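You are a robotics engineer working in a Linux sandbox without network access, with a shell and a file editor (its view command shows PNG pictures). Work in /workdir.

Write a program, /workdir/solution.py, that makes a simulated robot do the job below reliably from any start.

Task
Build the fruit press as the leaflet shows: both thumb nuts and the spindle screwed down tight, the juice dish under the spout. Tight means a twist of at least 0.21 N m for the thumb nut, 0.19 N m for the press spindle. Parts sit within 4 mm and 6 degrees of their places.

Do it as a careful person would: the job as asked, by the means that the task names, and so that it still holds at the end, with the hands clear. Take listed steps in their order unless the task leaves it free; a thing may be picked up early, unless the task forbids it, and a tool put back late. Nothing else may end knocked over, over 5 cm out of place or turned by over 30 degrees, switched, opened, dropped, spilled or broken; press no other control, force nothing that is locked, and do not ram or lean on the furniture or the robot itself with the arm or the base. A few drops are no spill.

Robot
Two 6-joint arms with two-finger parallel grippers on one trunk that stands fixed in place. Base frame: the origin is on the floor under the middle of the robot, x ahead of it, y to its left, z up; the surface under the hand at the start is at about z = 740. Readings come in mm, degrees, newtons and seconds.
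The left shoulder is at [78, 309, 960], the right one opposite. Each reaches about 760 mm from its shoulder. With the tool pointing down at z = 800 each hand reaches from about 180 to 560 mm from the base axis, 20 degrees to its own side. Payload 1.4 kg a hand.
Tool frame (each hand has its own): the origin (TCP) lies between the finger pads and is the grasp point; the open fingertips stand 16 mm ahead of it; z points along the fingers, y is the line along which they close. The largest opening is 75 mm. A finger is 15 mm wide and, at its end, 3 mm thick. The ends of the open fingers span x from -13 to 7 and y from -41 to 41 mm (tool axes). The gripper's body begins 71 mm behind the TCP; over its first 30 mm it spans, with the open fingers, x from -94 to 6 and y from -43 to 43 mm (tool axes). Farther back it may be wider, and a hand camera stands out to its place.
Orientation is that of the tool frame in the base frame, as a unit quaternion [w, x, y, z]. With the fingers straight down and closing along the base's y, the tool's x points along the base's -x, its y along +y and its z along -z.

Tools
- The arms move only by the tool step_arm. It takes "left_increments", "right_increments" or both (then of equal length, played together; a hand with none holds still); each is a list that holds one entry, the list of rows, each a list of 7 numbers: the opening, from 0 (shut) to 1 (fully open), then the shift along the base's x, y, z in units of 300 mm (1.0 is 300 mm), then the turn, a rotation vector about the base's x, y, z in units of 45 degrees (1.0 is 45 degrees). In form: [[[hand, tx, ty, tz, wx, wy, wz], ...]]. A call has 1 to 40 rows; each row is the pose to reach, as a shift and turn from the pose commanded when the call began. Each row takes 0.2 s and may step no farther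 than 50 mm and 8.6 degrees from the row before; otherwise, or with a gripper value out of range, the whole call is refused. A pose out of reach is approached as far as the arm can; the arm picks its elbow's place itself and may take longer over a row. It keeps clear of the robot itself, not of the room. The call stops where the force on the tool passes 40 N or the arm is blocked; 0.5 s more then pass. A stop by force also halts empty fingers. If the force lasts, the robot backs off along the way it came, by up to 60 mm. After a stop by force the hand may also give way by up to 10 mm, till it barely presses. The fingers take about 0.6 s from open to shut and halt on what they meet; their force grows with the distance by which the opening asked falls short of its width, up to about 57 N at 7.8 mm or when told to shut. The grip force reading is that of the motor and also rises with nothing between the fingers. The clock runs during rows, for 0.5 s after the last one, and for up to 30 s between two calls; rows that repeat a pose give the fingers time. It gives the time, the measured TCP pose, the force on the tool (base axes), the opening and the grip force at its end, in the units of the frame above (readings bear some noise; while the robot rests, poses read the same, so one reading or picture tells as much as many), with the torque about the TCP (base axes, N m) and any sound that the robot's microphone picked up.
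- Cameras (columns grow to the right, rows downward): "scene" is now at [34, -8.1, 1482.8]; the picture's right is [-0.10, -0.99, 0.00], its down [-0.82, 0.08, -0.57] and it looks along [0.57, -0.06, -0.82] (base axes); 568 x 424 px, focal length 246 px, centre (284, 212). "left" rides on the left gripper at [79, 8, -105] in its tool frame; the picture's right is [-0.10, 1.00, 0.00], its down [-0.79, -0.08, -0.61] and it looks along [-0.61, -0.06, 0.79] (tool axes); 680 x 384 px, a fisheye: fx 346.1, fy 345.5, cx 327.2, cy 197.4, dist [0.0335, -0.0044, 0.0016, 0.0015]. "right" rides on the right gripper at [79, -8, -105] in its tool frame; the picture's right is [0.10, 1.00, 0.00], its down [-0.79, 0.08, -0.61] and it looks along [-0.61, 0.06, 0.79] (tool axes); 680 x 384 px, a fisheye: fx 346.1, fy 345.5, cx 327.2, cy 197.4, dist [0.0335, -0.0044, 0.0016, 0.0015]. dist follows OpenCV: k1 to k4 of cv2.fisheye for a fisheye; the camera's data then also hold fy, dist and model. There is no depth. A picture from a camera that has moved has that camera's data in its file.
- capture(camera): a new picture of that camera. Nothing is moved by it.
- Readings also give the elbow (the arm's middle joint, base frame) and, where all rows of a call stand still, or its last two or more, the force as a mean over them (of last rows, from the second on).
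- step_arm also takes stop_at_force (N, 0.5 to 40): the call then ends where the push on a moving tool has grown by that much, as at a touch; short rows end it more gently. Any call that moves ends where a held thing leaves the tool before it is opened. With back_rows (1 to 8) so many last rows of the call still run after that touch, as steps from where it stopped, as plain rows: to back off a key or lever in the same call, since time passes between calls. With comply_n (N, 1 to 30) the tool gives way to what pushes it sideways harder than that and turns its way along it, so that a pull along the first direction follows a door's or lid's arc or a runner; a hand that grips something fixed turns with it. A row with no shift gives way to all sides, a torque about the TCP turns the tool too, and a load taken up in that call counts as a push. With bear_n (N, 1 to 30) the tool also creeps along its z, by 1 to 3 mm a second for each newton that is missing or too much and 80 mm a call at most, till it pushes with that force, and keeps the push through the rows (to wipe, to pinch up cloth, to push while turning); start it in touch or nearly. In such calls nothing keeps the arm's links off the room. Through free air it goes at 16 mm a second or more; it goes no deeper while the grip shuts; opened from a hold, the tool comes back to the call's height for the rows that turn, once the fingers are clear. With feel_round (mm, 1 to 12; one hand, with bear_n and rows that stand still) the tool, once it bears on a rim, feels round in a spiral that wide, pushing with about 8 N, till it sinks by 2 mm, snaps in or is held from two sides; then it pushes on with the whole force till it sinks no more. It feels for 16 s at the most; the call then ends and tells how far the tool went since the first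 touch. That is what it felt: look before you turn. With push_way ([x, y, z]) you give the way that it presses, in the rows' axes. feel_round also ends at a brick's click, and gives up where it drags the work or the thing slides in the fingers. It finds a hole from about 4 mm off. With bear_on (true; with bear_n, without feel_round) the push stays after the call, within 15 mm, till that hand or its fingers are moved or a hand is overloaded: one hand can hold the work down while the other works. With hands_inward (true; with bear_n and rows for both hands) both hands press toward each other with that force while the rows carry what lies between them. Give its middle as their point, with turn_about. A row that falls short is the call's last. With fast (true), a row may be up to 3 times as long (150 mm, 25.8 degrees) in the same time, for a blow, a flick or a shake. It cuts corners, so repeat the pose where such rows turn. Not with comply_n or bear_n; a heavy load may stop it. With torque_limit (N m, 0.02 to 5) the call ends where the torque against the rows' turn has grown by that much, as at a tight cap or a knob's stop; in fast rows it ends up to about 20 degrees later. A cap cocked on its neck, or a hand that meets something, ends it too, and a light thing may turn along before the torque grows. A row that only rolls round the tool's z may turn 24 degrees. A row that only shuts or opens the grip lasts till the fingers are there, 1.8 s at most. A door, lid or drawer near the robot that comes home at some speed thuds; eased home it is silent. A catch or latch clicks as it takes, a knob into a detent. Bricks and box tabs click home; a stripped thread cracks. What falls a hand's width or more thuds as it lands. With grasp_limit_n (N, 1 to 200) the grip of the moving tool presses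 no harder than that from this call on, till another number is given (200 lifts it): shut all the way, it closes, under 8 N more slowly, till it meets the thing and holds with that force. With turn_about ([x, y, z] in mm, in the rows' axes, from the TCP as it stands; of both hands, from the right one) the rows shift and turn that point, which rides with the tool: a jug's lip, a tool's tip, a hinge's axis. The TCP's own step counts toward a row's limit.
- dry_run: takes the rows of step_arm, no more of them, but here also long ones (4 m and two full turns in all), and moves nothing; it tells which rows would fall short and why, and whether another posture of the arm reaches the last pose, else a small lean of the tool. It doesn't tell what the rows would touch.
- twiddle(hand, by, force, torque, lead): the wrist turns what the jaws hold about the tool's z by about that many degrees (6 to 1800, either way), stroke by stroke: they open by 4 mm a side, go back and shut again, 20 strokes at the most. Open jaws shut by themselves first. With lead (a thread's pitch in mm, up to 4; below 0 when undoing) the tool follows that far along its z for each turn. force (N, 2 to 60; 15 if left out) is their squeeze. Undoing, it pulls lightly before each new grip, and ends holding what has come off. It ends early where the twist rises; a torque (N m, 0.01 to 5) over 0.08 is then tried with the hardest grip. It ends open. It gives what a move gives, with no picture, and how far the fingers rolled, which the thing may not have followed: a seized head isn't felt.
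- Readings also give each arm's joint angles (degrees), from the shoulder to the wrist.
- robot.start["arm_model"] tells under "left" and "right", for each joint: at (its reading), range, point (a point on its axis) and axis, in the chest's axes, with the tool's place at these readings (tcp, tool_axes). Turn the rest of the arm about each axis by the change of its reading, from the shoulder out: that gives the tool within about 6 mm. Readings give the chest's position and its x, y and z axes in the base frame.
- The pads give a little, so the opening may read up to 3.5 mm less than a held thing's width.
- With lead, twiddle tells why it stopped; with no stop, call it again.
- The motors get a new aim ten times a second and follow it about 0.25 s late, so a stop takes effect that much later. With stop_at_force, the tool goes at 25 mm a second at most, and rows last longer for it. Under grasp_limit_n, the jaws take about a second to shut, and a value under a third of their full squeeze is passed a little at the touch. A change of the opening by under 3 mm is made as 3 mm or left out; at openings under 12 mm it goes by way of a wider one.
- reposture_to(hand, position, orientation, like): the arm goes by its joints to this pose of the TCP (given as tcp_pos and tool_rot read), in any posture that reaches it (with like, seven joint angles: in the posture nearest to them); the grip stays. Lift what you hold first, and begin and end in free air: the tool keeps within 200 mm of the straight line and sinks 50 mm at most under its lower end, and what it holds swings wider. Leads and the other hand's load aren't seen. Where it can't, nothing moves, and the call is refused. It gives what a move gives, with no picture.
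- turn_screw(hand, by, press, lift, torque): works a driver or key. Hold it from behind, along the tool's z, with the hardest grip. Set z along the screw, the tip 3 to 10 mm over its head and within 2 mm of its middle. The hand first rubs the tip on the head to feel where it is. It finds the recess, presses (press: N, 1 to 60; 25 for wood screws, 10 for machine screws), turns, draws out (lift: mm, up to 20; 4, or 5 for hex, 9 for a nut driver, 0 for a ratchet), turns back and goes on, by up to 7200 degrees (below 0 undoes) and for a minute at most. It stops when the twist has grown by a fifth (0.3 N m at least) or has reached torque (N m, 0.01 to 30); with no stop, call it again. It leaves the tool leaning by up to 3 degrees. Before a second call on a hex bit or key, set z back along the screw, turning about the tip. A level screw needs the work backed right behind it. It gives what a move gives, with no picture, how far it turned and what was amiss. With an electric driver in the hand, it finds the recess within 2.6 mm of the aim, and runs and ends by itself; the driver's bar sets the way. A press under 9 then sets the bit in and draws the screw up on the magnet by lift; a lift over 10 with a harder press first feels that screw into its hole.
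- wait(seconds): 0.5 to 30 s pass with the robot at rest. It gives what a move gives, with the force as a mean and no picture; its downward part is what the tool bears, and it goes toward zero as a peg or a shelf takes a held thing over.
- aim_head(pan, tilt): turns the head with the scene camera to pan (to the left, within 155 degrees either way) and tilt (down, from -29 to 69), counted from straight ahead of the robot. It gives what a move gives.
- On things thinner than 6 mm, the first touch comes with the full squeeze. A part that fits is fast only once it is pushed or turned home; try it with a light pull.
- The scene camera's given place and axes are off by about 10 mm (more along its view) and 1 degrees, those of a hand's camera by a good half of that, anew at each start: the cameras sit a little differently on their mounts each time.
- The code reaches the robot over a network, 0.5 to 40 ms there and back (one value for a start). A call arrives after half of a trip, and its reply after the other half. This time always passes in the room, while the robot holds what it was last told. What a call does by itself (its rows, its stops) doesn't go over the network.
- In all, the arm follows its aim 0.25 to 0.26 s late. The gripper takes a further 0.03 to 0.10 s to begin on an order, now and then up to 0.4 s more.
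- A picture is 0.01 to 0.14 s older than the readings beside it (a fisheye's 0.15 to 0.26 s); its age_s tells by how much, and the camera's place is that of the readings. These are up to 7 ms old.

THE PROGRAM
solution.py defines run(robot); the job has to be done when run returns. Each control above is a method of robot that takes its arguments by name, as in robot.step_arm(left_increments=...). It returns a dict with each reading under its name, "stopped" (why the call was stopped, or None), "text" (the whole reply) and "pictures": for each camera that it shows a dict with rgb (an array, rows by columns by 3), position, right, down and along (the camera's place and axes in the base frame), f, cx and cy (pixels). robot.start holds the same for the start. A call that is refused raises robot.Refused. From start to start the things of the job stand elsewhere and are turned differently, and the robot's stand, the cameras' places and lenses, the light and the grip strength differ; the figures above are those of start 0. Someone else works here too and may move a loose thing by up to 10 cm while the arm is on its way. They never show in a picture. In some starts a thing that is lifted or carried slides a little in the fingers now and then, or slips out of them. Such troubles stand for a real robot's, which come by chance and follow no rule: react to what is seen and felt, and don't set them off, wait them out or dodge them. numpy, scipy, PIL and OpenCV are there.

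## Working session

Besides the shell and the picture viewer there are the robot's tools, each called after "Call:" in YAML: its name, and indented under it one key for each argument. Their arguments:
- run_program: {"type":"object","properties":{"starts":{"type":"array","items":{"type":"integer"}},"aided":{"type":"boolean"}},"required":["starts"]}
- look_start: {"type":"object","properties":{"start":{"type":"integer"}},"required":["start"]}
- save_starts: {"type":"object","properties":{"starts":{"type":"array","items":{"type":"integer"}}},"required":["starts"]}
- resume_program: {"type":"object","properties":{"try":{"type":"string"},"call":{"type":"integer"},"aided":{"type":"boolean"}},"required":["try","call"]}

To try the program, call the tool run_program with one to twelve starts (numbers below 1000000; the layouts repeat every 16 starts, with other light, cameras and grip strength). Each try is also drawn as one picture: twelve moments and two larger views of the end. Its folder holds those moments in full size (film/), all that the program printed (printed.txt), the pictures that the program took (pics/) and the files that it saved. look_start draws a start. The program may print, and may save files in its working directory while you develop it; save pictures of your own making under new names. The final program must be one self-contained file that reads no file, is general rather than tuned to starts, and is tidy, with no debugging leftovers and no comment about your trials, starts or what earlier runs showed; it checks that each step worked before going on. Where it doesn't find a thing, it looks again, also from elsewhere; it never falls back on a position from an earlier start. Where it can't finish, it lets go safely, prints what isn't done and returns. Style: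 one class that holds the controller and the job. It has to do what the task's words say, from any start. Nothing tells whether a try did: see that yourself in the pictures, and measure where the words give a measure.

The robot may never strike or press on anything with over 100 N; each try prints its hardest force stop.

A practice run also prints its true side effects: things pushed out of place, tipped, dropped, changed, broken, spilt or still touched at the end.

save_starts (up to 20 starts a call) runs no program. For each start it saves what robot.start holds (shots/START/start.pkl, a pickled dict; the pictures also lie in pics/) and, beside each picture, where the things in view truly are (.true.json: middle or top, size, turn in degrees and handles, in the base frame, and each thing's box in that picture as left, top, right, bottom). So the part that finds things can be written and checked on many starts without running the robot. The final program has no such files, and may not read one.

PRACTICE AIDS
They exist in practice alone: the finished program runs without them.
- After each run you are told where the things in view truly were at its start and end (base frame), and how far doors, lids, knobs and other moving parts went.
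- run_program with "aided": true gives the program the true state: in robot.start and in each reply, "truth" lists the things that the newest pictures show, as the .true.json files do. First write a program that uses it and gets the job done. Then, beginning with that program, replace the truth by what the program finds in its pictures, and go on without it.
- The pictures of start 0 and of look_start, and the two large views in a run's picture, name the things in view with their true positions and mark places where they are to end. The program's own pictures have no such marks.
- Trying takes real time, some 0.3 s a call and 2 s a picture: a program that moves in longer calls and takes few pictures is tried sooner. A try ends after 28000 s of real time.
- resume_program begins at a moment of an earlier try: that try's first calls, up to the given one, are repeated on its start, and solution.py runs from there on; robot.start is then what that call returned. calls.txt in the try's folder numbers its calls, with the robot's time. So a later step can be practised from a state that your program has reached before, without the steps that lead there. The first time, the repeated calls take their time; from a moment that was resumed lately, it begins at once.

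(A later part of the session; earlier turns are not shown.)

```bash
cd /workdir && cat src/e_robot.py src/f_find.py
```

```text
class Trouble(Exception):
    """A step did not go as planned."""


def scatter(*sizes):
    return np.diag(np.square(sizes).astype(float))


def doubt_of(sort, t, *sizes):
    """The covariance of a part's pose t; it is always unsure how the spindle's lobes are turned."""
    roll = np.concatenate([np.zeros(3), 14 * t[:3, 2]]) * (sort is SPINDLE)
    return scatter(*sizes) + np.outer(roll, roll)


def new_thing(sort, where):
    """A thing lies at pose, or, once it is in a berth, at seat in the press's frame."""
    return SimpleNamespace(kind=sort, shape=sort.shape, pose=where, seat=None, berth=None, sure=True)


OFFSETS, MOUNT, DRIFT, GRIP = slice(0, 6), slice(6, 12), slice(12, 18), slice(42, 48)
DRIFT_SIZES = np.array([0.5, 0.5, 0.5, 0.15, 0.15, 0.15])


class FruitPress:
    """The controller of both arms, and the job.

    A Kalman filter holds where the press stands and, for each arm, the offsets of its joint
    readings, the error of its camera's mount and a small drift that fades as the arm moves.
    All poses in the methods are true ones as far as that filter knows them.
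    """

    def __init__(self, robot):
        self.robot = robot
        self.state = np.array([0, 0, BLOCK_HEIGHT, 0, 0, -0.8] + [0] * 42)
        doubts = [1.2, .8, .8, 2.5, 1.8, 2.5, 5, 4, 6, .6, .6, .6, *DRIFT_SIZES]
        self.spread = scatter(15, 15, 3, 2, .25, .3, *doubts, *doubts, *[1] * 6)
        self.left, self.right = self.arms = [
            SimpleNamespace(name=name, side=side, part=np.arange(18) + first, play=np.zeros(6), joints=None,
                            load=None, grip=None, width=0.0, burden=0.0, rests=5, asked=robot.start[name + "_opening"])
            for name, side, first in (("left", 1, 6), ("right", -1, 24))]
        self.things, self.unseen, self.surveys = [], [], 0
        self.note(robot.start)
        for arm in self.arms:
            arm.command = arm.joints.copy()
            arm.mount = inverse(forward(arm.side, arm.joints)) @ given_place(robot.start["pictures"][arm.name])

    # -- readings and calibration -------------------------------------------------------------
    def note(self, reply):
        self.reading = reply
        for arm in self.arms:
            w, x, y, z = reply[arm.name + "_tool_rot"]
            arm.opening = reply[arm.name + "_opening"]
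            self.note_pose(arm, pose(reply[arm.name + "_tcp_pos"], Rotation.from_quat([x, y, z, w]).as_matrix()),
                           np.delete(np.array(reply[arm.name + "_joint angles"], float), 2))
        return reply

    def note_pose(self, arm, read, listed):
        joints = joints_for(arm.side, read)
        if joints is None or np.abs(joints - listed).max() > 2:
            joints = listed
        if arm.joints is not None:
            arm.play = np.clip(arm.play - (joints - arm.joints), -JOINT_PLAY, JOINT_PLAY)
            keep, drift = np.exp(-np.abs(joints - arm.joints).max() / 25), arm.part[DRIFT]
            self.state[drift] *= keep
            self.spread[drift] *= keep
            self.spread[:, drift] *= keep
            self.spread[drift, drift] += (1 - keep ** 2) * DRIFT_SIZES ** 2
        arm.joints = joints

    def press(self, state=None):
        state = self.state if state is None else state
        return shift(*state[:3]) @ spin(2, state[3])

    def trunk(self, state=None):
        roll, pitch = (self.state if state is None else state)[4:6]
        return shift(z=960) @ spin(0, roll) @ spin(1, pitch) @ shift(z=-960)

    def posture(self, arm, state=None):
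        errors = (self.state if state is None else state)[arm.part]
        return arm.joints + arm.play + sag(arm.joints) + errors[OFFSETS]

    def hand(self, arm, state=None):
        errors = (self.state if state is None else state)[arm.part]
        return nudge(self.trunk(state) @ forward(arm.side, self.posture(arm, state)), errors[DRIFT])

    def camera(self, arm, state=None):
        errors = (self.state if state is None else state)[arm.part]
        return self.hand(arm, state) @ nudge(arm.mount, errors[MOUNT])

    def grip(self, arm, state=None):
        """The pose of the held thing in the tool's frame."""
        return nudge(arm.grip, (self.state if state is None else state)[GRIP])

    def held(self, arm, state=None):
        return self.hand(arm, state) @ self.grip(arm, state)

    def where(self, thing):
        for arm in self.arms:
            if arm.load is thing:
                return self.held(arm)
        return thing.pose if thing.seat is None else self.press() @ thing.seat

    def other(self, arm):
        return self.right if arm is self.left else self.left

    def solids(self, *skip):
        known = [t for t in self.things if not any(t is s for s in skip)]
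        return [s for thing in known for s in placed(shape((), thing.shape.solids), self.where(thing)).solids]

    def balls(self, arm):
        return moved_balls(np.vstack(arm_balls(arm.side, self.posture(arm), arm.opening)), self.trunk())

    def look(self, arm):
        """A picture from the hand's camera, taken at rest."""
        for _ in range(3):
            before = forward(arm.side, arm.joints)
            time.sleep(0.3)
            picture = self.robot.capture(camera=arm.name)["pictures"][arm.name]
            self.note_pose(arm, given_place(picture) @ inverse(arm.mount), arm.joints)
            if np.abs(offset(before, forward(arm.side, arm.joints))).max() < 0.35:
                break
        return self.view_of(arm, picture)

    def view_of(self, arm, picture):
        view = make_view(picture, self.camera(arm))
        balls = np.vstack([self.balls(a) for a in self.arms])
        view.arm = arm
        view.cover = balls[np.linalg.norm(balls[:, :3] - view.place[:3, 3], axis=1) > balls[:, 3] + 25]
        return view

    def learn(self, view, thing, where, noise, others=(), least=0.55, count=22):
        """Fit a thing whose pose where(state) the filter predicts, and correct the filter by it."""
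        def seen(state):
            return view.place @ inverse(self.camera(view.arm, state)) @ where(state)

        start = seen(self.state)
        rates = np.column_stack([offset(start, seen(self.state + 0.01 * e)) * 100 for e in np.eye(48)])
        spread = rates @ self.spread @ rates.T + noise
        result = self.last_fit = locate([view], thing, start, spread, others)
        if result.share < least or result.count < count:
            return False
        gain = self.spread @ rates.T @ np.linalg.inv(spread)
        miss, before = offset(start, result.pose), self.state.copy()
        for _ in range(2):
            self.state = before + gain @ miss
            miss = offset(seen(self.state), result.pose) + rates @ (self.state - before)
        self.spread += gain @ (result.spread - spread) @ gain.T
        view.place = self.camera(view.arm)
        return True

    def learn_fingers(self, view):
        view.cover, cover = view.cover[:0], view.cover
        found = self.learn(view, finger_shape(view.arm.opening), lambda state: self.hand(view.arm, state),
                           scatter(.5, .3, .6, .4, .4, .4), least=0.7)
        view.place, view.cover = self.camera(view.arm), cover
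        return found

    def learn_press(self, view):
        beams = [thing for thing in self.things if thing.kind is BEAM and thing.seat is not None]
        model = join(PRESS, *(placed(beam.shape, beam.seat) for beam in beams))
        return self.learn(view, model, self.press, scatter(.2, .2, .2, .1, .1, .1), self.solids(*beams))

    # -- moving ---------------------------------------------------------------------------------
    def posture_for(self, arm, t):
        return joints_for(arm.side, inverse(self.trunk()) @ nudge(t, -self.state[arm.part[DRIFT]]))

    def give(self, arm, q):
        """How far the weight that the hand bears pushes the joints off their command."""
        if not arm.burden:
            return 0
        return droop(arm.side, q, apply(self.grip(arm), (0, 0, 10)), -arm.burden * self.trunk()[2, :3])

    def send(self, arm, postures, openings=None, **options):
        """Play postures as rows, taking up the joints' play; tells why it stopped, if it did."""
        openings = np.broadcast_to(arm.asked if openings is None else openings, len(postures))
        play, last, motors = arm.play, self.posture(arm), []
        for q in postures:
            if q is None:
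                raise Trouble("a pose is out of reach")
            play = np.where(np.abs(q - last) > 0.03, -np.sign(q - last) * JOINT_PLAY, play)
            motors.append(q - play - sag(q) - self.state[arm.part[OFFSETS]] - self.give(arm, q))
            last = np.where(np.abs(q - last) > 0.03, q, last)
        for first in range(0, len(motors), 40):
            origin, batch = forward(arm.side, arm.command), slice(first, first + 40)
            rows = [[float(np.clip(opening / WIDEST, 0, 1)),
                     *(offset(origin, forward(arm.side, q)) / (300, 300, 300, 45, 45, 45)).tolist()]
                    for q, opening in zip(motors[batch], openings[batch])]
            reply = self.note(self.robot.step_arm(**{arm.name + "_increments": [rows]}, **options))
            arm.command, arm.asked = motors[batch][-1], openings[batch][-1]
            if reply["stopped"] or "out of reach" in reply["text"]:
                self.anchor(arm, afresh=True)
                return reply["stopped"] or "out of reach"
        return None

    def anchor(self, arm, afresh=False):
        """Rows count from the motors' aim, which is not read out: average it from where the arm rests."""
        arm.rests = 1 if afresh else min(arm.rests + 1, 10)
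        arm.command = arm.command + (arm.joints - self.give(arm, arm.joints) - arm.command) / arm.rests

    def line_to(self, arm, start, goal, pace):
        """Postures along a straight line, pace mm (and a third as many degrees) apart."""
        step = offset(start, goal)
        count = np.ceil(max(np.linalg.norm(step[:3]) / pace, np.linalg.norm(step[3:]) / min(pace / 3, 7), 1))
        return [self.posture_for(arm, nudge(start, step * k / count)) for k in np.arange(count) + 1]

    def glide(self, arm, legs, opening=None, **options):
        """Go along straight legs, each given by its end and its pace."""
        starts = [self.hand(arm)] + [end for end, _ in legs]
        return self.send(arm, [q for start, leg in zip(starts, legs) for q in self.line_to(arm, start, *leg)],
                         opening, **options)

    def jaws(self, arm, opening, **options):
        row = [float(np.clip(opening / WIDEST, 0, 1)), 0, 0, 0, 0, 0, 0]
        self.note(self.robot.step_arm(**{arm.name + "_increments": [[row] * 2]}, **options))
        arm.asked = opening

    def obstacles(self, *skip):
        return (placed(SURROUNDINGS, shift(z=self.state[2])).solids + placed(PRESS, self.press()).solids
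                + self.solids(*skip, self.left.load, self.right.load) + self.unseen)

    def roomer(self, arm, solids, alone=False):
        """A function that tells how much room a posture leaves around the arm and its load."""
        planes, others, trunk = stacked(solids), self.balls(self.other(arm)), self.trunk()
        if alone:
            others = np.vstack(arm_balls(-arm.side, joints_for(-arm.side, resting(-arm.side)), WIDEST))
        load = np.zeros((0, 4))
        if arm.load is not None:
            points = arm.load.shape.edges[::1 + len(arm.load.shape.edges) // 60, :3]
            load = np.insert(apply(self.grip(arm), np.vstack([points, points * (1, 1, 0)])), 3, 0, axis=1)

        def room(q, opening):
            if slack(q) < 0:
                return -np.inf
            hand, lower, upper = (moved_balls(b, trunk) for b in arm_balls(arm.side, q, opening))
            hand = np.vstack([hand, moved_balls(load, trunk @ forward(arm.side, q))])
            balls = np.vstack([hand, lower])
            return min((gaps(planes, balls) - 0.15 * balls[:, 3]).min(), apart(balls, others) - 30,
                       apart(hand, upper) - 15)
        return room

    def spaced(self, arm, corners, pace):
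        """Postures through the corners, with the tool at most pace mm a row and eased at both ends."""
        fine = np.vstack([np.linspace(a, b, 12)[:-1] for a, b in zip(corners, corners[1:])] + [corners[-1]])
        tools = [forward(arm.side, q) for q in fine]
        steps = np.array([offset(a, b) for a, b in zip(tools, tools[1:])])
        rows = np.maximum.reduce([np.linalg.norm(steps[:, :3], axis=1) / pace,
                                  np.linalg.norm(steps[:, 3:], axis=1) / min(pace / 4, 7),
                                  np.abs(np.diff(fine, axis=0)).max(axis=1) / 10]) + 1e-6
        marks = np.concatenate([[0], np.cumsum(rows)])
        shares = np.ones(int(marks[-1]) + 4)
        shares[[0, -2, -1]] = 0.5, 0.4, 0.1
        at = np.cumsum(shares) / shares.sum() * marks[-1]
        return np.column_stack([np.interp(at, marks, column) for column in fine.T])

    def route(self, arm, goal, room, opening):
        start = self.posture(arm)
        ends = np.array([room(start, opening), room(goal, opening)])
        tools = np.array([forward(arm.side, q)[:3, 3] for q in (start, goal)])

        def free(q, high):
            here = forward(arm.side, q)[:3, 3]
            away = np.linalg.norm(tools - here, axis=1)
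            return (here[2] > min(high, *(tools[:, 2] + 0.4 * away - 15))
                    and room(q, opening) > min(14, *(ends + 0.15 * away - 1.5)))

        random = np.random.default_rng(0)
        for attempt in range(400):
            size = min(attempt / 4, 35)
            lifts = (random.normal(size=(2, 6)) * (0.3, 0.5, 0.5, 0.5, 0.4, 0.3) - (0, 1, 0, 0, 0, 0)) * size
            shares = np.sort(random.random(2)) if attempt % 2 else np.array([0.05, 0.95])
            corners = [start, *(start + shares[:, None] * (goal - start) + lifts), goal]
            path = self.spaced(arm, corners, 12)
            high = self.state[2] + 110 * (attempt < 200) - 60
            if all(free(q, high) for q in path[random.permutation(len(path))]):
                return corners
        raise Trouble("no free way for the %s arm" % arm.name)

    def travel(self, arm, goal, opening=None):
        """Go round the obstacles to a pose."""
        goal = self.posture_for(arm, goal)
        if goal is None:
            raise Trouble("a pose is out of reach")
        widest = max(arm.opening, arm.asked if opening is None else opening)
        corners = self.route(arm, goal, self.roomer(arm, self.obstacles()), widest)
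        path = self.spaced(arm, corners, 40 if arm.load is None else 30)
        if self.send(arm, [*path, goal], opening):
            raise Trouble("the %s arm was stopped on its way" % arm.name)
        self.anchor(arm)

    def park(self, arm):
        if np.abs(offset(self.hand(arm), resting(arm.side))).max() > 15:
            self.travel(arm, resting(arm.side))

    # -- looking --------------------------------------------------------------------------------
    def lookout(self, arm, point, distance, heading, slant):
        """The tool pose from which the camera sees point, slant degrees off straight down."""
        t = tool((0, 0, 0), heading, slant - 24)
        way = np.sin(np.radians(slant)) * flat(heading) - np.cos(np.radians(slant)) * UP
        t[:3, 3] = point - distance * way - apply(t, arm.mount[:3, 3])
        return t

    def facing(self, arm, point):
        return bearing(np.asarray(point)[:2] - (60, 300 * arm.side))

    def go_look(self, arm, points, distance, swing=0.0, slant=40.0, skip=(), shun=None):
        """Take a picture of the points from as near to the wished side as room and sight allow.

        With shun, a heading, the camera rather looks across that heading than along it.
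        """
        points = np.atleast_2d(points)
        middle = points.mean(axis=0)
        solids = placed(PRESS, self.press()).solids + self.solids(*skip, self.left.load, self.right.load)
        room = self.roomer(arm, self.obstacles())
        cover, ahead = self.balls(self.other(arm)), self.facing(arm, middle) + swing
        choices = [(abs(turn) + 1.5 * abs(tip) + 0.4 * more
                    + (0 if shun is None else 150 * (flat(ahead + turn) @ flat(shun)) ** 2), turn, tip, more)
                   for turn, tip, more in itertools.product(range(-105, 106, 15), range(-30, 41, 10), FARTHER)]
        best, least = None, np.inf
        for cost, turn, tip, more in sorted(choices):
            if cost > least:
                break
            t = self.lookout(arm, middle, distance + more, ahead + turn, slant + tip)
            q = self.posture_for(arm, t)
            if slack(q) > 7 and room(q, WIDEST) > 15:
                cost += 300 * hidden(solids, cover, apply(t, arm.mount[:3, 3]), points).mean()
                if cost < least:
                    best, least = t, cost
        if best is not None:
            self.travel(arm, best, WIDEST if arm.load is None else None)
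        else: log("no place to look from")
        return self.look(arm)
    # -- finding the press ------------------------------------------------------------------------
    def spot_press(self, pan):
        """The fit of the press at the greenest place that the head sees."""
        self.note(self.robot.aim_head(pan=pan, tilt=55))
        time.sleep(0.3)
        picture = self.robot.capture(camera="scene")["pictures"]["scene"]
        view = make_view(picture, given_place(picture))
        green = (view.soft[..., 1] - view.soft[..., 0]) / (view.soft.mean(axis=2) + 20)
        row, column = np.unravel_index(cv2.GaussianBlur(np.minimum(green, 0.3), (0, 0), 7).argmax(), green.shape)
        middle = on_level(view, (column, row), BLOCK_HEIGHT - 10) + 8 * UP
        return max((locate([view], PRESS, shift(*middle) @ spin(2, yaw), scatter(9, 9, 9, 1, 1, 6), tries=1)
                    for yaw in range(0, 360, 15)), key=lambda f: f.count)

    def calibrate(self, arm, settled):
        """Learn the arm's errors from views of the press; tells in how many it was found."""
        found = 0
        for swing, slant, distance in CALIBRATION:
            view = self.go_look(arm, self.press()[:3, 3] + 3 * UP, distance, swing * arm.side, slant)
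            self.learn_fingers(view)
            if not settled and not found:
                ways = [locate([view], PRESS, self.press() @ half, scatter(16, 16, 12, 2, 2, 3)) for half in HALVES]
                self.state[3] += 180 * (ways[1].count > ways[0].count)
                log("halves", [(f.share, f.count) for f in ways])
            found += self.learn_press(view)
            log("cal", arm.name, self.last_fit.share, self.last_fit.count)
        self.park(arm)
        return found

    def find_press(self):
        """Find the press with the head, then measure it and the arms with the hands' cameras."""
        for pan in (0, 20, -20):
            spot = self.spot_press(pan)
            log("spot", spot.share, spot.count, spot.pose[:3, 3], bearing(spot.pose[:, 0]))
            if spot.share < 0.35:
                continue
            self.state[[0, 1, 3]] = *spot.pose[:2, 3], bearing(spot.pose[:, 0])
            self.spread[[0, 1, 3], [0, 1, 3]] += 15 ** 2, 15 ** 2, 2 ** 2
            self.unseen = placed(UNSEEN, shift(*self.state[:3])).solids
            if self.calibrate(self.right, False) > 2 and self.calibrate(self.left, True) > 2:
                log("state", self.state[:6], self.state[6:42].reshape(-1, 6))
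                return
        raise Trouble("the press is not to be seen")

    # -- finding the parts ------------------------------------------------------------------------
    def table(self):
        return self.state[2] + TABLE

    def all(self, *sorts):
        return [thing for thing in self.things if any(thing.kind is sort for sort in sorts)]

    def loose(self, sort):
        return [thing for thing in self.all(sort) if thing.seat is None]

    def forget(self, thing):
        self.things = [other for other in self.things if other is not thing]

    def trays(self):
        return self.all(TRAY, RACK, CADDY)

    def floor_at(self, point):
        """The height of the table, the tray or the press's board there."""
        floors = [(self.press() @ shift(-35.8), (108.8, 123.6), BOARD - TABLE)]
        floors += [(tray.pose, (151, 137), TRAY_FLOOR) for tray in self.trays()]
        return self.table() + next((height for t, size, height in floors
                                    if (np.abs(apply(inverse(t), point)[:2]) < size).all()), 0)

    def confirm(self, views, model, start, spread, others):
        """Fit a shape in the three views that show it best."""
        def worth(view):
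            return len(visible_edges(view, model, start, others)) / np.linalg.norm(view.place[:3, 3] - start[:3, 3])
        return locate(sorted(views, key=worth)[:-4:-1], model, start, spread, others)

    def leads(self, sort, views):
        """The places where something with the tint and the size of a kind lies, each with its lie, likeliest first."""
        known = placed(FRAME, self.press()).solids + self.solids(*self.trays())
        masks, leads = [clear_pixels(view, known, self.table() + 4) for view in views], []
        for way in sort.lies:
            value, seen = top_view(views, masks, self.table() + 3 + way.level, sort.tint)
            if sort is TRAY:
                value = np.clip(value, *np.percentile(value[seen > 0], (25, 85)))
            leads += [(merit, place, way) for merit, place in spots(value, seen, sort.shape, way, 4)]
        return [lead[1:] for lead in sorted(leads, key=lambda lead: -lead[0])]

    def hunt(self, sort, views):
        """Look through the views for a thing of a kind that is not known yet, and note it if it is there."""
        others, fits = placed(PRESS, self.press()).solids + self.solids(), []
        for place, way in self.leads(sort, views):
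            if sort is TRAY and any(np.linalg.norm(place[:2, 3] - t.pose[:2, 3]) < 250 for t in self.trays()):
                continue
            place = shift(z=self.table() if sort is TRAY else self.floor_at(place[:3, 3])) @ place
            for turn in np.arange(way.guesses) * 360 / way.guesses:
                start = place @ spin(2, turn) @ way.pose
                sizes = (6, 6, 1, .2, .2, 1.5) if sort is TRAY else (4, 4, 2, 1.5, 1.5, 3.5 + way.guesses / 4)
                fits.append((self.confirm(views, sort.shape, start, doubt_of(sort, start, *sizes), others), way))
            if max(f.share for f, _ in fits if f.count > 20 or f is fits[0][0]) > 0.62:
                break
        log("hunt", sort.name, " ".join("%.2f/%d" % (f.share, f.count) for f, _ in sorted(fits, key=lambda f: -f[0].share)[:4]))
        for best, way in sorted(fits, key=lambda pair: -pair[0].share):
            if best.share > 0.4 and best.count > 20 or sort is TRAY and best.count > 80:
                floor = self.table() if sort is TRAY else self.floor_at((best.pose @ inverse(way.pose))[:3, 3])
                best.pose[2, 3] = floor + way.pose[2, 3]
                self.things.append(new_thing(sort, best.pose))
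                log("   at", best.pose[:3, 3], "lean", lean(best.pose))
                return True
        return False

    def survey(self, arm):
        """Pictures of the arm's side of the table."""
        self.park(self.other(arm))
        middle = np.append(self.state[:2], self.table())
        middle[:2] += 25 * flat(120 * self.surveys)[:2] * (self.surveys > 0)
        views = [self.go_look(arm, middle + (ahead, aside * arm.side, 0), distance, swing * arm.side, slant)
                 for ahead, aside, distance, swing, slant in SURVEY]
        for view in views: keep(self, view, "survey")
        return views

    def staves_in(self, tray, views):
        """The pose of a tray as its staves tell it, and the poses of the staves that stand in its pockets."""
        others = placed(PRESS, self.press()).solids + self.solids(*self.trays())
        model = join(TRAY.shape, *(placed(STANDING, pocket) for pocket in POCKETS))
        rack = self.confirm(views, model, tray.pose, scatter(3, 3, 1, .2, .2, .7), others).pose
        rack[2, 3], staves = tray.pose[2, 3], []
        for pocket in POCKETS:
            beside = [s for other in POCKETS if other is not pocket for s in placed(STANDING, rack @ other).solids]
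            found = self.confirm(views, STANDING, rack @ pocket, scatter(1, 1, .5, .7, .7, .5), others + beside)
            staves += [rack @ pocket] * int(found.share > 0.4 and found.count > 20)
            LOGF[-1] += " %.2f" % found.share
        return rack, staves

    def take_stock(self):
        """Find the leaflet, the trays and all the parts that are not in the press yet."""
        self.unseen = placed(UNSEEN, shift(*self.state[:3])).solids
        views = self.survey(self.right) + self.survey(self.left)
        self.surveys += 1
        self.stock_from(views)

    def stock_from(self, views):
        self.things = [thing for thing in self.things if thing.seat is not None]
        guess = shift(self.state[0] + 140, self.state[1], self.table())
        found = self.confirm(views, LEAFLET.shape, guess, scatter(15, 25, 1, .3, .7, 3), placed(PRESS, self.press()).solids)
        log("leaflet", found.share, offset(guess, found.pose))
        self.things.append(new_thing(LEAFLET, found.pose if found.share > 0.6 else guess))
        if not (self.hunt(TRAY, views) and self.hunt(TRAY, views)):
            raise Trouble("a tray is not to be seen")
        trays = sorted(self.trays(), key=lambda tray: -tray.pose[1, 3])
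        for tray in trays:
            tray.pose, tray.kind, tray.shape = tray.pose @ HALVES[int(tray.pose[0, 0] < 0)], CADDY, CADDY.shape
        log("pockets")
        rack, (place, staves) = max(((tray, self.staves_in(tray, views)) for tray in trays), key=lambda t: len(t[1][1]))
        rack.pose, rack.kind, rack.shape = place if staves else rack.pose, RACK, RACK.shape
        self.things += [new_thing(STAVE, stave) for stave in staves]
        for sort in PARTS[::-1]:
            if len(self.all(sort)) < sum(part is sort for part in PARTS):
                self.hunt(sort, views)
        self.unseen = []

    def seek(self, thing):
        """Find a thing again that is not where it was thought to be."""
        point = np.append(thing.pose[:2, 3], self.table())
        arm = self.left if point[1] > self.state[1] else self.right
        self.forget(thing)
        self.park(self.other(arm))
        views = [self.go_look(arm, point, 330, swing, slant) for swing, slant in ((0, 20), (45, 35), (-45, 35))]
        for view in views: keep(self, view, "seek")
        if not self.hunt(thing.kind, views):
            self.take_stock()
```

```bash
cd /workdir && cat src/f_hands.py src/g_screws.py src/h_job.py src/z_run.py
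```

```text
    # -- planning a grasp -------------------------------------------------------------------------
    def merit(self, arm, room, poses, opening):
        """How comfortable a series of tool poses is; below zero it cannot be done."""
        postures = [self.posture_for(arm, t) for t in poses]
        least = min(7, min(slack(q) for q in postures) / 2 - 1.5)
        for q in postures:
            least = least if least < 0 else min(least, room(q, opening))
        return least

    def way_in(self, t):
        """The tool poses by which the hand comes to a grasp at t; the first gives a view of it."""
        return [shift(z=30) @ t @ shift(z=-30), shift(z=22) @ t @ shift(z=-10), shift(z=10) @ t, t]

    def at_seat(self, seat, way):
        """The pose of a part that is a step of way (in the press's axes) short of its seat."""
        return self.press() @ shift(*way) @ seat

    def placing(self, arm, room, place, grip, width):
        """The best merit of putting a part in its berth with a grip, and the seat turned to suit."""
        seats = [place.seat @ turn for turn in place.kind.seatings]
        merits = [self.merit(arm, room, [self.at_seat(seat, way) @ grip for way in place.path[::-1]], width + 5)
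                  for seat in seats]
        return max(merits), seats[int(np.argmax(merits))]

    def taking(self, arm, room, sort, grasp, width):
        merit = self.merit(arm, room, [*self.way_in(grasp)[::-1], shift(z=30) @ grasp], width + sort.spare)
        return merit if merit < 0 else min(merit, self.merit(arm, room, [grasp], width + 2))

    def plan(self, things, place, more=()):
        """Choose the arm, the thing and the grip that leave the most room at both ends."""
        sort, best = place.kind, None
        for arm in self.arms:
            at_press = self.roomer(arm, [*self.obstacles(*things), *more], alone=True)
            rooms = [self.roomer(arm, self.obstacles(thing), alone=True) for thing in things]
            for rank, (grip, width) in enumerate(sort.grips):
                placing, seat = self.placing(arm, at_press, place, grip, width)
                for (thing, room), turn in itertools.product(zip(things, rooms), sort.turns if placing > 0 else ()):
                    taking = self.taking(arm, room, sort, thing.pose @ turn @ grip, width)
                    score = (min(taking, placing) + 0.15 * (taking + placing) - 0.01 * rank
                             - 0.01 * abs(lean(grip) - 150) + 3 * (lean(thing.pose) > 30)
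                             + 3 * (arm.side * (thing.pose[1, 3] - self.state[1]) > 0))
                    if taking > 0 and (best is None or score > best.score):
                        best = SimpleNamespace(arm=arm, thing=thing, turn=turn, grip=grip, width=width, score=score,
                                               seat=seat, merits=(taking, placing))
        return best

    def slot_order(self, slots):
        """The slots that would be hardest to reach among their neighbours come first, then the far ones."""
        def ease(slot):
            ring = [s for turn in (-72, -36, 36, 72)
                    for s in placed(STAVE.shape, self.press() @ spin(2, turn) @ slot.seat).solids]
            plan = self.plan(self.loose(STAVE), slot, ring)
            return (min(plan.merits[1], 3) if plan else 0) - 0.001 * (self.press() @ slot.seat)[0, 3]
        return sorted(slots, key=ease)

    # -- taking -----------------------------------------------------------------------------------
    def approach(self, plan):
        """Bring the open hand near a thing and look at it; tells whether it lies as the plan supposed."""
        arm, thing, sort = plan.arm, plan.thing, plan.thing.kind
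        standing = sort is STAVE and lean(thing.pose) < 30
        before = thing.pose = thing.pose @ plan.turn
        self.park(self.other(arm))
        self.travel(arm, self.way_in(before @ plan.grip)[0], min(plan.width + sort.spare, WIDEST))
        spread = scatter(1.5, 1.5, .5, .3, .3, .5) if standing else doubt_of(sort, before, 4, 4, 1, .5, .5, 3)
        view = self.look(arm)
        found = locate([view], STANDING if standing else sort.shape, before, spread,
                       placed(PRESS, self.press()).solids + self.solids(thing))
        seen = found.share > 0.5 and found.count > 18
        if seen:
            thing.pose = found.pose
        log("sight", sort.name, found.share, found.count, offset(before, found.pose)); keep(self, view, "pre", thing)
        if not seen and not (standing and (found.share > 0.3 or found.count == 0 and not found.matches)):
            thing.sure = False
            raise Trouble("the %s is not where it was" % sort.name)
        return np.abs(offset(before @ plan.grip, thing.pose @ plan.grip)).max() < 6

    def grasp(self, plan):
        """Shut the fingers on the thing that the hand has come to, and lift it."""
        arm, thing, sort = plan.arm, plan.thing, plan.thing.kind
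        thing.sure = False
        way = self.way_in(shift(z=-1.2) @ thing.pose @ plan.grip)
        if self.glide(arm, list(zip(way[1:], (6, 4, 2))), stop_at_force=18):
            raise Trouble("the hand met something on its way to the %s" % sort.name)
        at = offset(way[3], self.hand(arm))[:3]
        self.jaws(arm, 0, grasp_limit_n=sort.squeeze)
        log("grasp at", at, "shut", offset(way[3], self.hand(arm))[:3], "w", arm.opening)
        if not -4.5 < arm.opening - plan.width < 2.5:
            raise Trouble("the fingers missed the %s" % sort.name)
        arm.grip, arm.load = inverse(self.hand(arm)) @ thing.pose, thing
        arm.width, arm.burden = arm.opening, sort.weight
        self.state[GRIP], self.spread[GRIP], self.spread[:, GRIP] = 0, 0, 0
        self.doubt_grip(arm, 1.5, 1.2, 1.5, 1.0, 1.5, 1.0)
        under_spout = sort is DISH and np.linalg.norm(self.astray(arm, LATER_PARTS[-1].seat)[:2]) < 20
        out = shift(*self.press()[:3, 0] * -22 * under_spout) @ self.hand(arm)
        if self.glide(arm, [(out, 3)] * int(under_spout) + [(shift(z=32) @ out, 4)]):
            raise Trouble("the %s did not come up" % sort.name)

    def fetch(self, place):
        """Take up a part for a berth; gives the plan that was followed."""
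        for _ in range(3):
            for thing in [t for t in self.things if not t.sure]:
                self.seek(thing)
            if not self.loose(place.kind):
                self.take_stock()
            if not self.loose(place.kind):
                raise Trouble("no %s is to be seen" % place.kind.name)
            plan = self.plan(self.loose(place.kind), place)
            if plan is None:
                raise Trouble("no grip suits the %s" % place.kind.name)
            log("==", place.kind.name, plan.arm.name, "w", plan.width, "tilt", 180 - lean(plan.grip), "merits", *plan.merits, "at", place.seat[:2, 3], "t", self.reading["time"])
            if self.approach(plan):
                break
        self.grasp(plan)
        return plan

    def doubt_grip(self, arm, *sizes):
        carry = lever(self.grip(arm)[:3, 3])
        self.spread[GRIP, GRIP] += carry @ scatter(*sizes) @ carry.T

    def holds(self, arm):
        return arm.load is not None and arm.opening > max(arm.width - 6, 4)

    # -- placing ----------------------------------------------------------------------------------
    def measure(self, arm, view):
        """Find the held thing and the press in the same picture."""
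        if not self.holds(arm):
            raise Trouble("the %s has slipped out" % arm.load.kind.name)
        press = self.learn_press(view); s1 = self.last_fit.share, self.last_fit.count
        others = placed(PRESS, self.press()).solids + self.solids(arm.load)
        for _ in range(1 + (view.arm is arm)):
            found = self.learn(view, arm.load.shape, lambda state: self.held(arm, state),
                               scatter(.15, .15, .4, .15, .15, .3), others, least=0.5, count=18)
            log(" see", view.arm.name[0], press, *s1, found, self.last_fit.share, self.last_fit.count, "grip", self.state[GRIP].round(1), "sd", doubt(self, arm).round(1))
            if found or view.arm is not arm:
                break
            self.doubt_grip(arm, 4, .3, 4, 1, 8, 1)
        keep(self, view, "hover", arm.load)
        return np.array([press, found], int)

    def hand_at(self, arm, seat, way):
        return self.at_seat(seat, way) @ inverse(self.grip(arm))

    def astray(self, arm, seat):
        """How far the held thing is from its seat, in the press's axes."""
        return offset(seat, inverse(self.press()) @ self.held(arm))

    def glance(self, arm):
        """See whether the held thing has slid in the fingers."""
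        self.doubt_grip(arm, 1.3, .3, 1.3, .5, 2.3, .5)
        return self.measure(arm, self.look(arm))

    def bring(self, arm, seat, way):
        """Carry the held thing to a step of way short of its seat."""
        self.travel(arm, shift(z=18) @ self.hand_at(arm, seat, way))
        self.glance(arm)
        self.glide(arm, [(self.hand_at(arm, seat, way), 3)])

    def line_up(self, arm, seat, way, marks):
        """Measure the held thing, which hovers a step of way short of its seat, from three sides."""
        found, shun = 0, bearing(self.camera(arm)[:3, 2] - self.camera(arm)[:3, 1])
        for _ in range(2):
            view = self.go_look(self.other(arm), apply(self.at_seat(seat, way), marks), 220, 0, 50, shun=shun)
            found += self.measure(arm, view)
            shun = bearing(view.place[:3, 2])
        found += self.measure(arm, self.look(arm))
        log("lined up", self.astray(arm, seat).round(1))
        if not found.all():
            raise Trouble("the %s is not seen over its place" % arm.load.kind.name)

    def settle(self, arm, seat, high, low, sway):
        """Lower the held thing between two heights over its seat, circling a little so that it finds its way."""
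        heights = np.arange(high - 2, low, -0.45)
        ways = [(2, 2, high + 3), (0, 0, high)]
        ways += [sway * flat(60 * k) + height * UP for k, height in enumerate(heights)] + [(0, 0, low)]
        stopped = self.glide(arm, [(self.hand_at(arm, seat, way), 3) for way in ways], stop_at_force=14)
        log("settled", bool(stopped), self.astray(arm, seat).round(1), "F", self.reading[arm.name + "_contact_force"])

    def enter(self, arm, place, seat):
        """Start the held thing into what receives it, and lower it to where it is let go."""
        rim, hover = place.rim, (place.rim + 6) * UP
        self.bring(arm, seat, hover)
        for sway in (0.9, 1.4, 2.0, 2.6):
            self.line_up(arm, seat, hover, place.marks)
            self.settle(arm, seat, rim + 6, rim - 8, sway)
            self.glance(arm)
            log("entered", self.astray(arm, seat).round(1), "rim", rim)
            if self.astray(arm, seat)[2] < rim - 2.4:
                break
            self.glide(arm, [(self.hand_at(arm, seat, hover + 5 * UP), 3)])
            self.doubt_grip(arm, 1, .3, 1, .5, 2, .5)
        else:
            raise Trouble("the %s does not go in" % place.kind.name)
        if place.path[-1, 2] == 0:
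            legs = [(self.hand_at(arm, seat, 10 * UP), 4), (self.hand_at(arm, seat, -3 * UP), 2)]
            stopped = self.glide(arm, legs, stop_at_force=12)
            log("down", bool(stopped), self.astray(arm, seat).round(1))
            if self.astray(arm, seat)[2] > 8:
                raise Trouble("the %s does not go down" % place.kind.name)

    def slide_in(self, arm, place, seat):
        """Set the held thing down short of its seat and slide it there."""
        aside = place.path[0] * (1, 1, 0)
        self.bring(arm, seat, aside + 10 * UP)
        self.line_up(arm, seat, aside + 10 * UP, place.marks)
        self.glide(arm, [(self.hand_at(arm, seat, aside - 2.5 * UP), 2)], stop_at_force=12)
        aim = -1.0 * UP
        for _ in range(4):
            self.glide(arm, [(self.hand_at(arm, seat, aim), 2)], stop_at_force=12)
            self.glance(arm)
            self.measure(arm, self.look(self.other(arm)))
            miss = self.astray(arm, seat)[:3]
            log("slid", miss)
            if np.linalg.norm(miss[:2]) < 1.3:
                return
            aim = aim - np.clip(0.8 * miss, -3, 3) * (1, 1, 0)

    def let_go(self, arm):
        """Open the fingers a little and draw them away."""
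        thing, arm.burden = arm.load, 0.0
        if thing.kind.weight > 1:
            self.send(arm, [self.posture(arm)] * 3)
        self.jaws(arm, arm.opening + (6 if thing.kind is STAVE else 10))
        thing.pose, arm.load = self.held(arm), None
        self.withdraw(arm)

    def withdraw(self, arm):
        legs = zip(self.way_in(self.hand(arm))[2::-1], (3, 5, 8))
        self.glide(arm, list(itertools.takewhile(lambda leg: slack(self.posture_for(arm, leg[0])) > 0, legs)))

    def put_back(self, arm):
        """Return the held thing to where it was taken from."""
        home = inverse(self.press()) @ arm.load.pose
        self.glide(arm, [(shift(z=30) @ self.hand(arm), 4)], stop_at_force=18)
        self.park(self.other(arm))
        self.bring(arm, home, 20 * UP)
        self.glide(arm, [(self.hand_at(arm, home, -2 * UP), 2)], stop_at_force=10)
        self.let_go(arm)

    def inspect(self, thing, views):
        """How far a thing lies from its seat, in the press's axes, or None if it is not seen there."""
        for view in views:
            self.learn_press(view)
        start = self.where(thing)
        model = stave_shape(SLOT_DEPTH) if thing.kind is STAVE else thing.shape
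        sizes = (.3, .3, 3, 1.5, 1.5, 1) if thing.kind is STAVE else (1.5, 1.5, 3, 2, 2, 1)
        result = locate(views, model, start, doubt_of(thing.kind, start, *sizes),
                        placed(PRESS, self.press()).solids + self.solids(thing))
        miss = offset(thing.seat, inverse(self.press()) @ result.pose)
        log("inspect", thing.kind.name, result.share, result.count, miss.round(1))
        for view in views: keep(self, view, "after", SimpleNamespace(kind=thing.kind, pose=result.pose, seat=None))
        return miss if result.share > 0.45 and result.count > 18 else None

    def sits(self, thing):
        """Whether a thing is seen in its seat, from where the hands are or else from two more sides."""
        def good(miss):
            reach = 3.0 if thing.kind is DISH else 4.5
            return miss is not None and np.linalg.norm(miss[:2]) < reach and abs(miss[2]) < 5 and max(abs(miss[3:5])) < 6

        if good(self.inspect(thing, [self.look(arm) for arm in self.arms])):
            return True
        points = apply(self.where(thing), thing.shape.edges[::9, :3] * (1.2, 1.2, 1))
        return good(self.inspect(thing, [self.go_look(arm, points, 210, 0, 45, skip=[thing]) for arm in self.arms]))
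    # -- screwing ---------------------------------------------------------------------------------
    def sweep(self, arm, thing, points, opening):
        """The tilt and the headings, clockwise, with which an arm can best turn a thing at these points."""
        room, best = self.roomer(arm, self.obstacles(thing), alone=True), SimpleNamespace(score=0, arm=arm)
        headings = self.facing(arm, points[0]) + np.arange(125, -126, -5)
        for tilt in range(0, 66, 5):
            free = [self.merit(arm, room, [pinch(p, heading, tilt) for p in points], opening) > 1 for heading in headings]
            for able, run in itertools.groupby(zip(free, headings), key=lambda pair: pair[0]):
                run = [heading for _, heading in run]
                score = able * (min(run[0] - run[-1], 180) - 2 * tilt + 100)
                way = self.way_in(pinch(points[0], np.mean(run), tilt))
                if score > best.score and len(run) > 8 and self.merit(arm, room, way, opening) > 0:
                    best = SimpleNamespace(score=score, arm=arm, tilt=tilt, first=run[0], last=run[-1])
        return best

    def arc(self, sweep, point, first, last):
        headings = np.linspace(first, last, int(np.ceil(abs(last - first) / 7.5)) + 1)
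        return [self.posture_for(sweep.arm, pinch(point, heading, sweep.tilt)) for heading in headings]

    def twist(self, arm, point):
        """The torque with which the hand turns what it holds clockwise about the upright through point."""
        force, torque = (np.array(self.reading[arm.name + key]) for key in ("_contact_force", "_ft_torque"))
        return (torque + np.cross(self.hand(arm)[:3, 3] - point, force) / 1000)[2]

    def stroke(self, sweep, thing, point, first, last, **options):
        """Take hold at one heading, turn to another and let go; gives why it stopped, and the twist at the end."""
        arm, thread = sweep.arm, thing.kind.thread
        here = first + wrap(bearing(self.hand(arm)[:, 1]) - 90 - first + 90) - 90
        blocked = self.send(arm, self.arc(sweep, point, here, first), thread.opening)
        self.jaws(arm, 0, grasp_limit_n=thread.squeeze)
        if blocked or abs(arm.opening - thread.width + 2) > 6:
            raise Trouble("the fingers missed the %s" % thing.kind.name)
        w, t0 = arm.opening, self.twist(arm, point)
        stopped = self.send(arm, self.arc(sweep, point, first, last), **options)
        twist = self.twist(arm, point)
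        log(" w", w, "span", first - last, bool(stopped), "twist", t0, twist, "rest", thing.seat[2, 3] - thing.berth.seat[2, 3], "pinch", (apply(self.hand(arm), (0, 0, 8)) - point).round(1), "F", self.reading[arm.name + "_contact_force"])
        self.jaws(arm, thread.opening)
        return stopped, twist

    def screw(self, thing):
        """Turn a thing that sits on its thread down to its berth, stroke by stroke, till it is tight."""
        thread, home = thing.kind.thread, thing.berth.seat

        def point(seat):
            return apply(self.press() @ seat, (0, 0, thread.height))

        sweep = max((self.sweep(arm, thing, [point(thing.seat), point(home)], thread.opening) for arm in self.arms),
                    key=lambda s: s.score)
        if not sweep.score:
            raise Trouble("no room to turn the %s" % thing.kind.name)
        arm, middle, span = sweep.arm, (sweep.first + sweep.last) / 2, min(sweep.first - sweep.last, 180)
        log("sweep", arm.name, sweep.tilt, sweep.first, sweep.last, "t", self.reading["time"])
        self.park(self.other(arm))
        self.travel(arm, self.way_in(pinch(point(thing.seat), middle, sweep.tilt))[0], thread.opening)
        self.learn_press(self.look(arm))
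        way = self.way_in(pinch(point(thing.seat), middle, sweep.tilt))
        if self.glide(arm, list(zip(way[1:], (6, 4, 2))), stop_at_force=18):
            raise Trouble("the hand met something on its way to the %s" % thing.kind.name)
        tight = False
        for _ in range(int((thread.rest / thread.pitch + 3) * 360 / span)):
            stopped, twist = self.stroke(sweep, thing, point(thing.seat), middle + span / 2, middle - span / 2,
                                         torque_limit=0.4)
            thing.seat = shift(z=max(thing.seat[2, 3] - home[2, 3] - thread.pitch * span / 360, 0)) @ home
            if stopped or twist > 0.22:
                twists = [self.stroke(sweep, thing, point(thing.seat), middle + 5, middle - 6)[1] for _ in range(3)]
                tight = np.median(twists) > TIGHT
                if tight:
                    break
        self.withdraw(arm)
        thing.seat = home
        if not tight or not self.sits(thing):
            raise Trouble("the %s does not get tight" % thing.kind.name)
    # -- the job ----------------------------------------------------------------------------------
    def occupant(self, place):
        return next((thing for thing in self.things if thing.berth is place), None)

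    def adopt(self, thing, place, seat):
        """Count a thing that was let go over a berth as part of the press if it is seen to sit there."""
        thing.seat = shift(z=place.kind.thread.rest) @ seat if place.kind.thread else seat
        if self.sits(thing):
            thing.berth, thing.sure = place, True
        else:
            thing.seat = None
        return thing.sure

    def put_in(self, place):
        plan = self.fetch(place)
        arm, thing = plan.arm, plan.thing
        try:
            (self.slide_in if place.kind is DISH else self.enter)(arm, place, plan.seat)
        except Trouble:
            if self.holds(arm) or np.linalg.norm(self.astray(arm, plan.seat)[:2]) > 15:
                raise
        self.let_go(arm)
        if not self.adopt(thing, place, plan.seat):
            raise Trouble("the %s does not sit in its place" % place.kind.name)

    def clear_hands(self):
        """Get both hands empty and into free air."""
        for arm in self.arms:
            if self.holds(arm):
                self.put_back(arm)
            elif arm.load is not None or arm.asked == 0:
                if arm.load is not None:
                    arm.load.pose, arm.load, arm.burden = self.held(arm), None, 0.0
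                self.jaws(arm, arm.opening + 12)
                self.withdraw(arm)
            elif self.roomer(arm, self.obstacles())(self.posture(arm), arm.opening) < 10:
                self.withdraw(arm)

    def persist(self, step, *arguments):
        """Carry out a step, clearing the hands and trying anew where it goes wrong."""
        for left in range(5, -1, -1):
            try:
                if left < 5:
                    self.clear_hands()
                return step(*arguments)
            except (Trouble, self.robot.Refused) as trouble:
                log("TROUBLE", trouble, "t", self.reading["time"])
                if not left:
                    raise Trouble(trouble)
                print("Trying again: %s." % trouble)

    def install(self, place):
        if self.occupant(place) is None:
            self.put_in(place)
        if place.kind.thread:
            self.screw(self.occupant(place))

    def build(self):
        self.persist(self.find_press)
        self.persist(self.take_stock)
        check(self, "stock")
        for slots in (FIRST_STAVES, OTHER_STAVES):
            for slot in self.slot_order(slots):
                self.persist(self.install, slot)
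                check(self, "s%d" % len([t for t in self.things if t.berth]))
        for place in LATER_PARTS:
            self.persist(self.install, place)
            check(self, "s%d" % len([t for t in self.things if t.berth]))

    def run(self):
        try:
            self.build()
            print("The fruit press is built.")
        except Trouble as trouble:
            print("The press is not finished: %s." % trouble)
        for step in (self.clear_hands, lambda: self.park(self.left), lambda: self.park(self.right)):
            try:
                step()
            except (Trouble, self.robot.Refused) as trouble:
                print("A hand could not be cleared: %s." % trouble)
def run(robot):
    FruitPress(robot).run()
```

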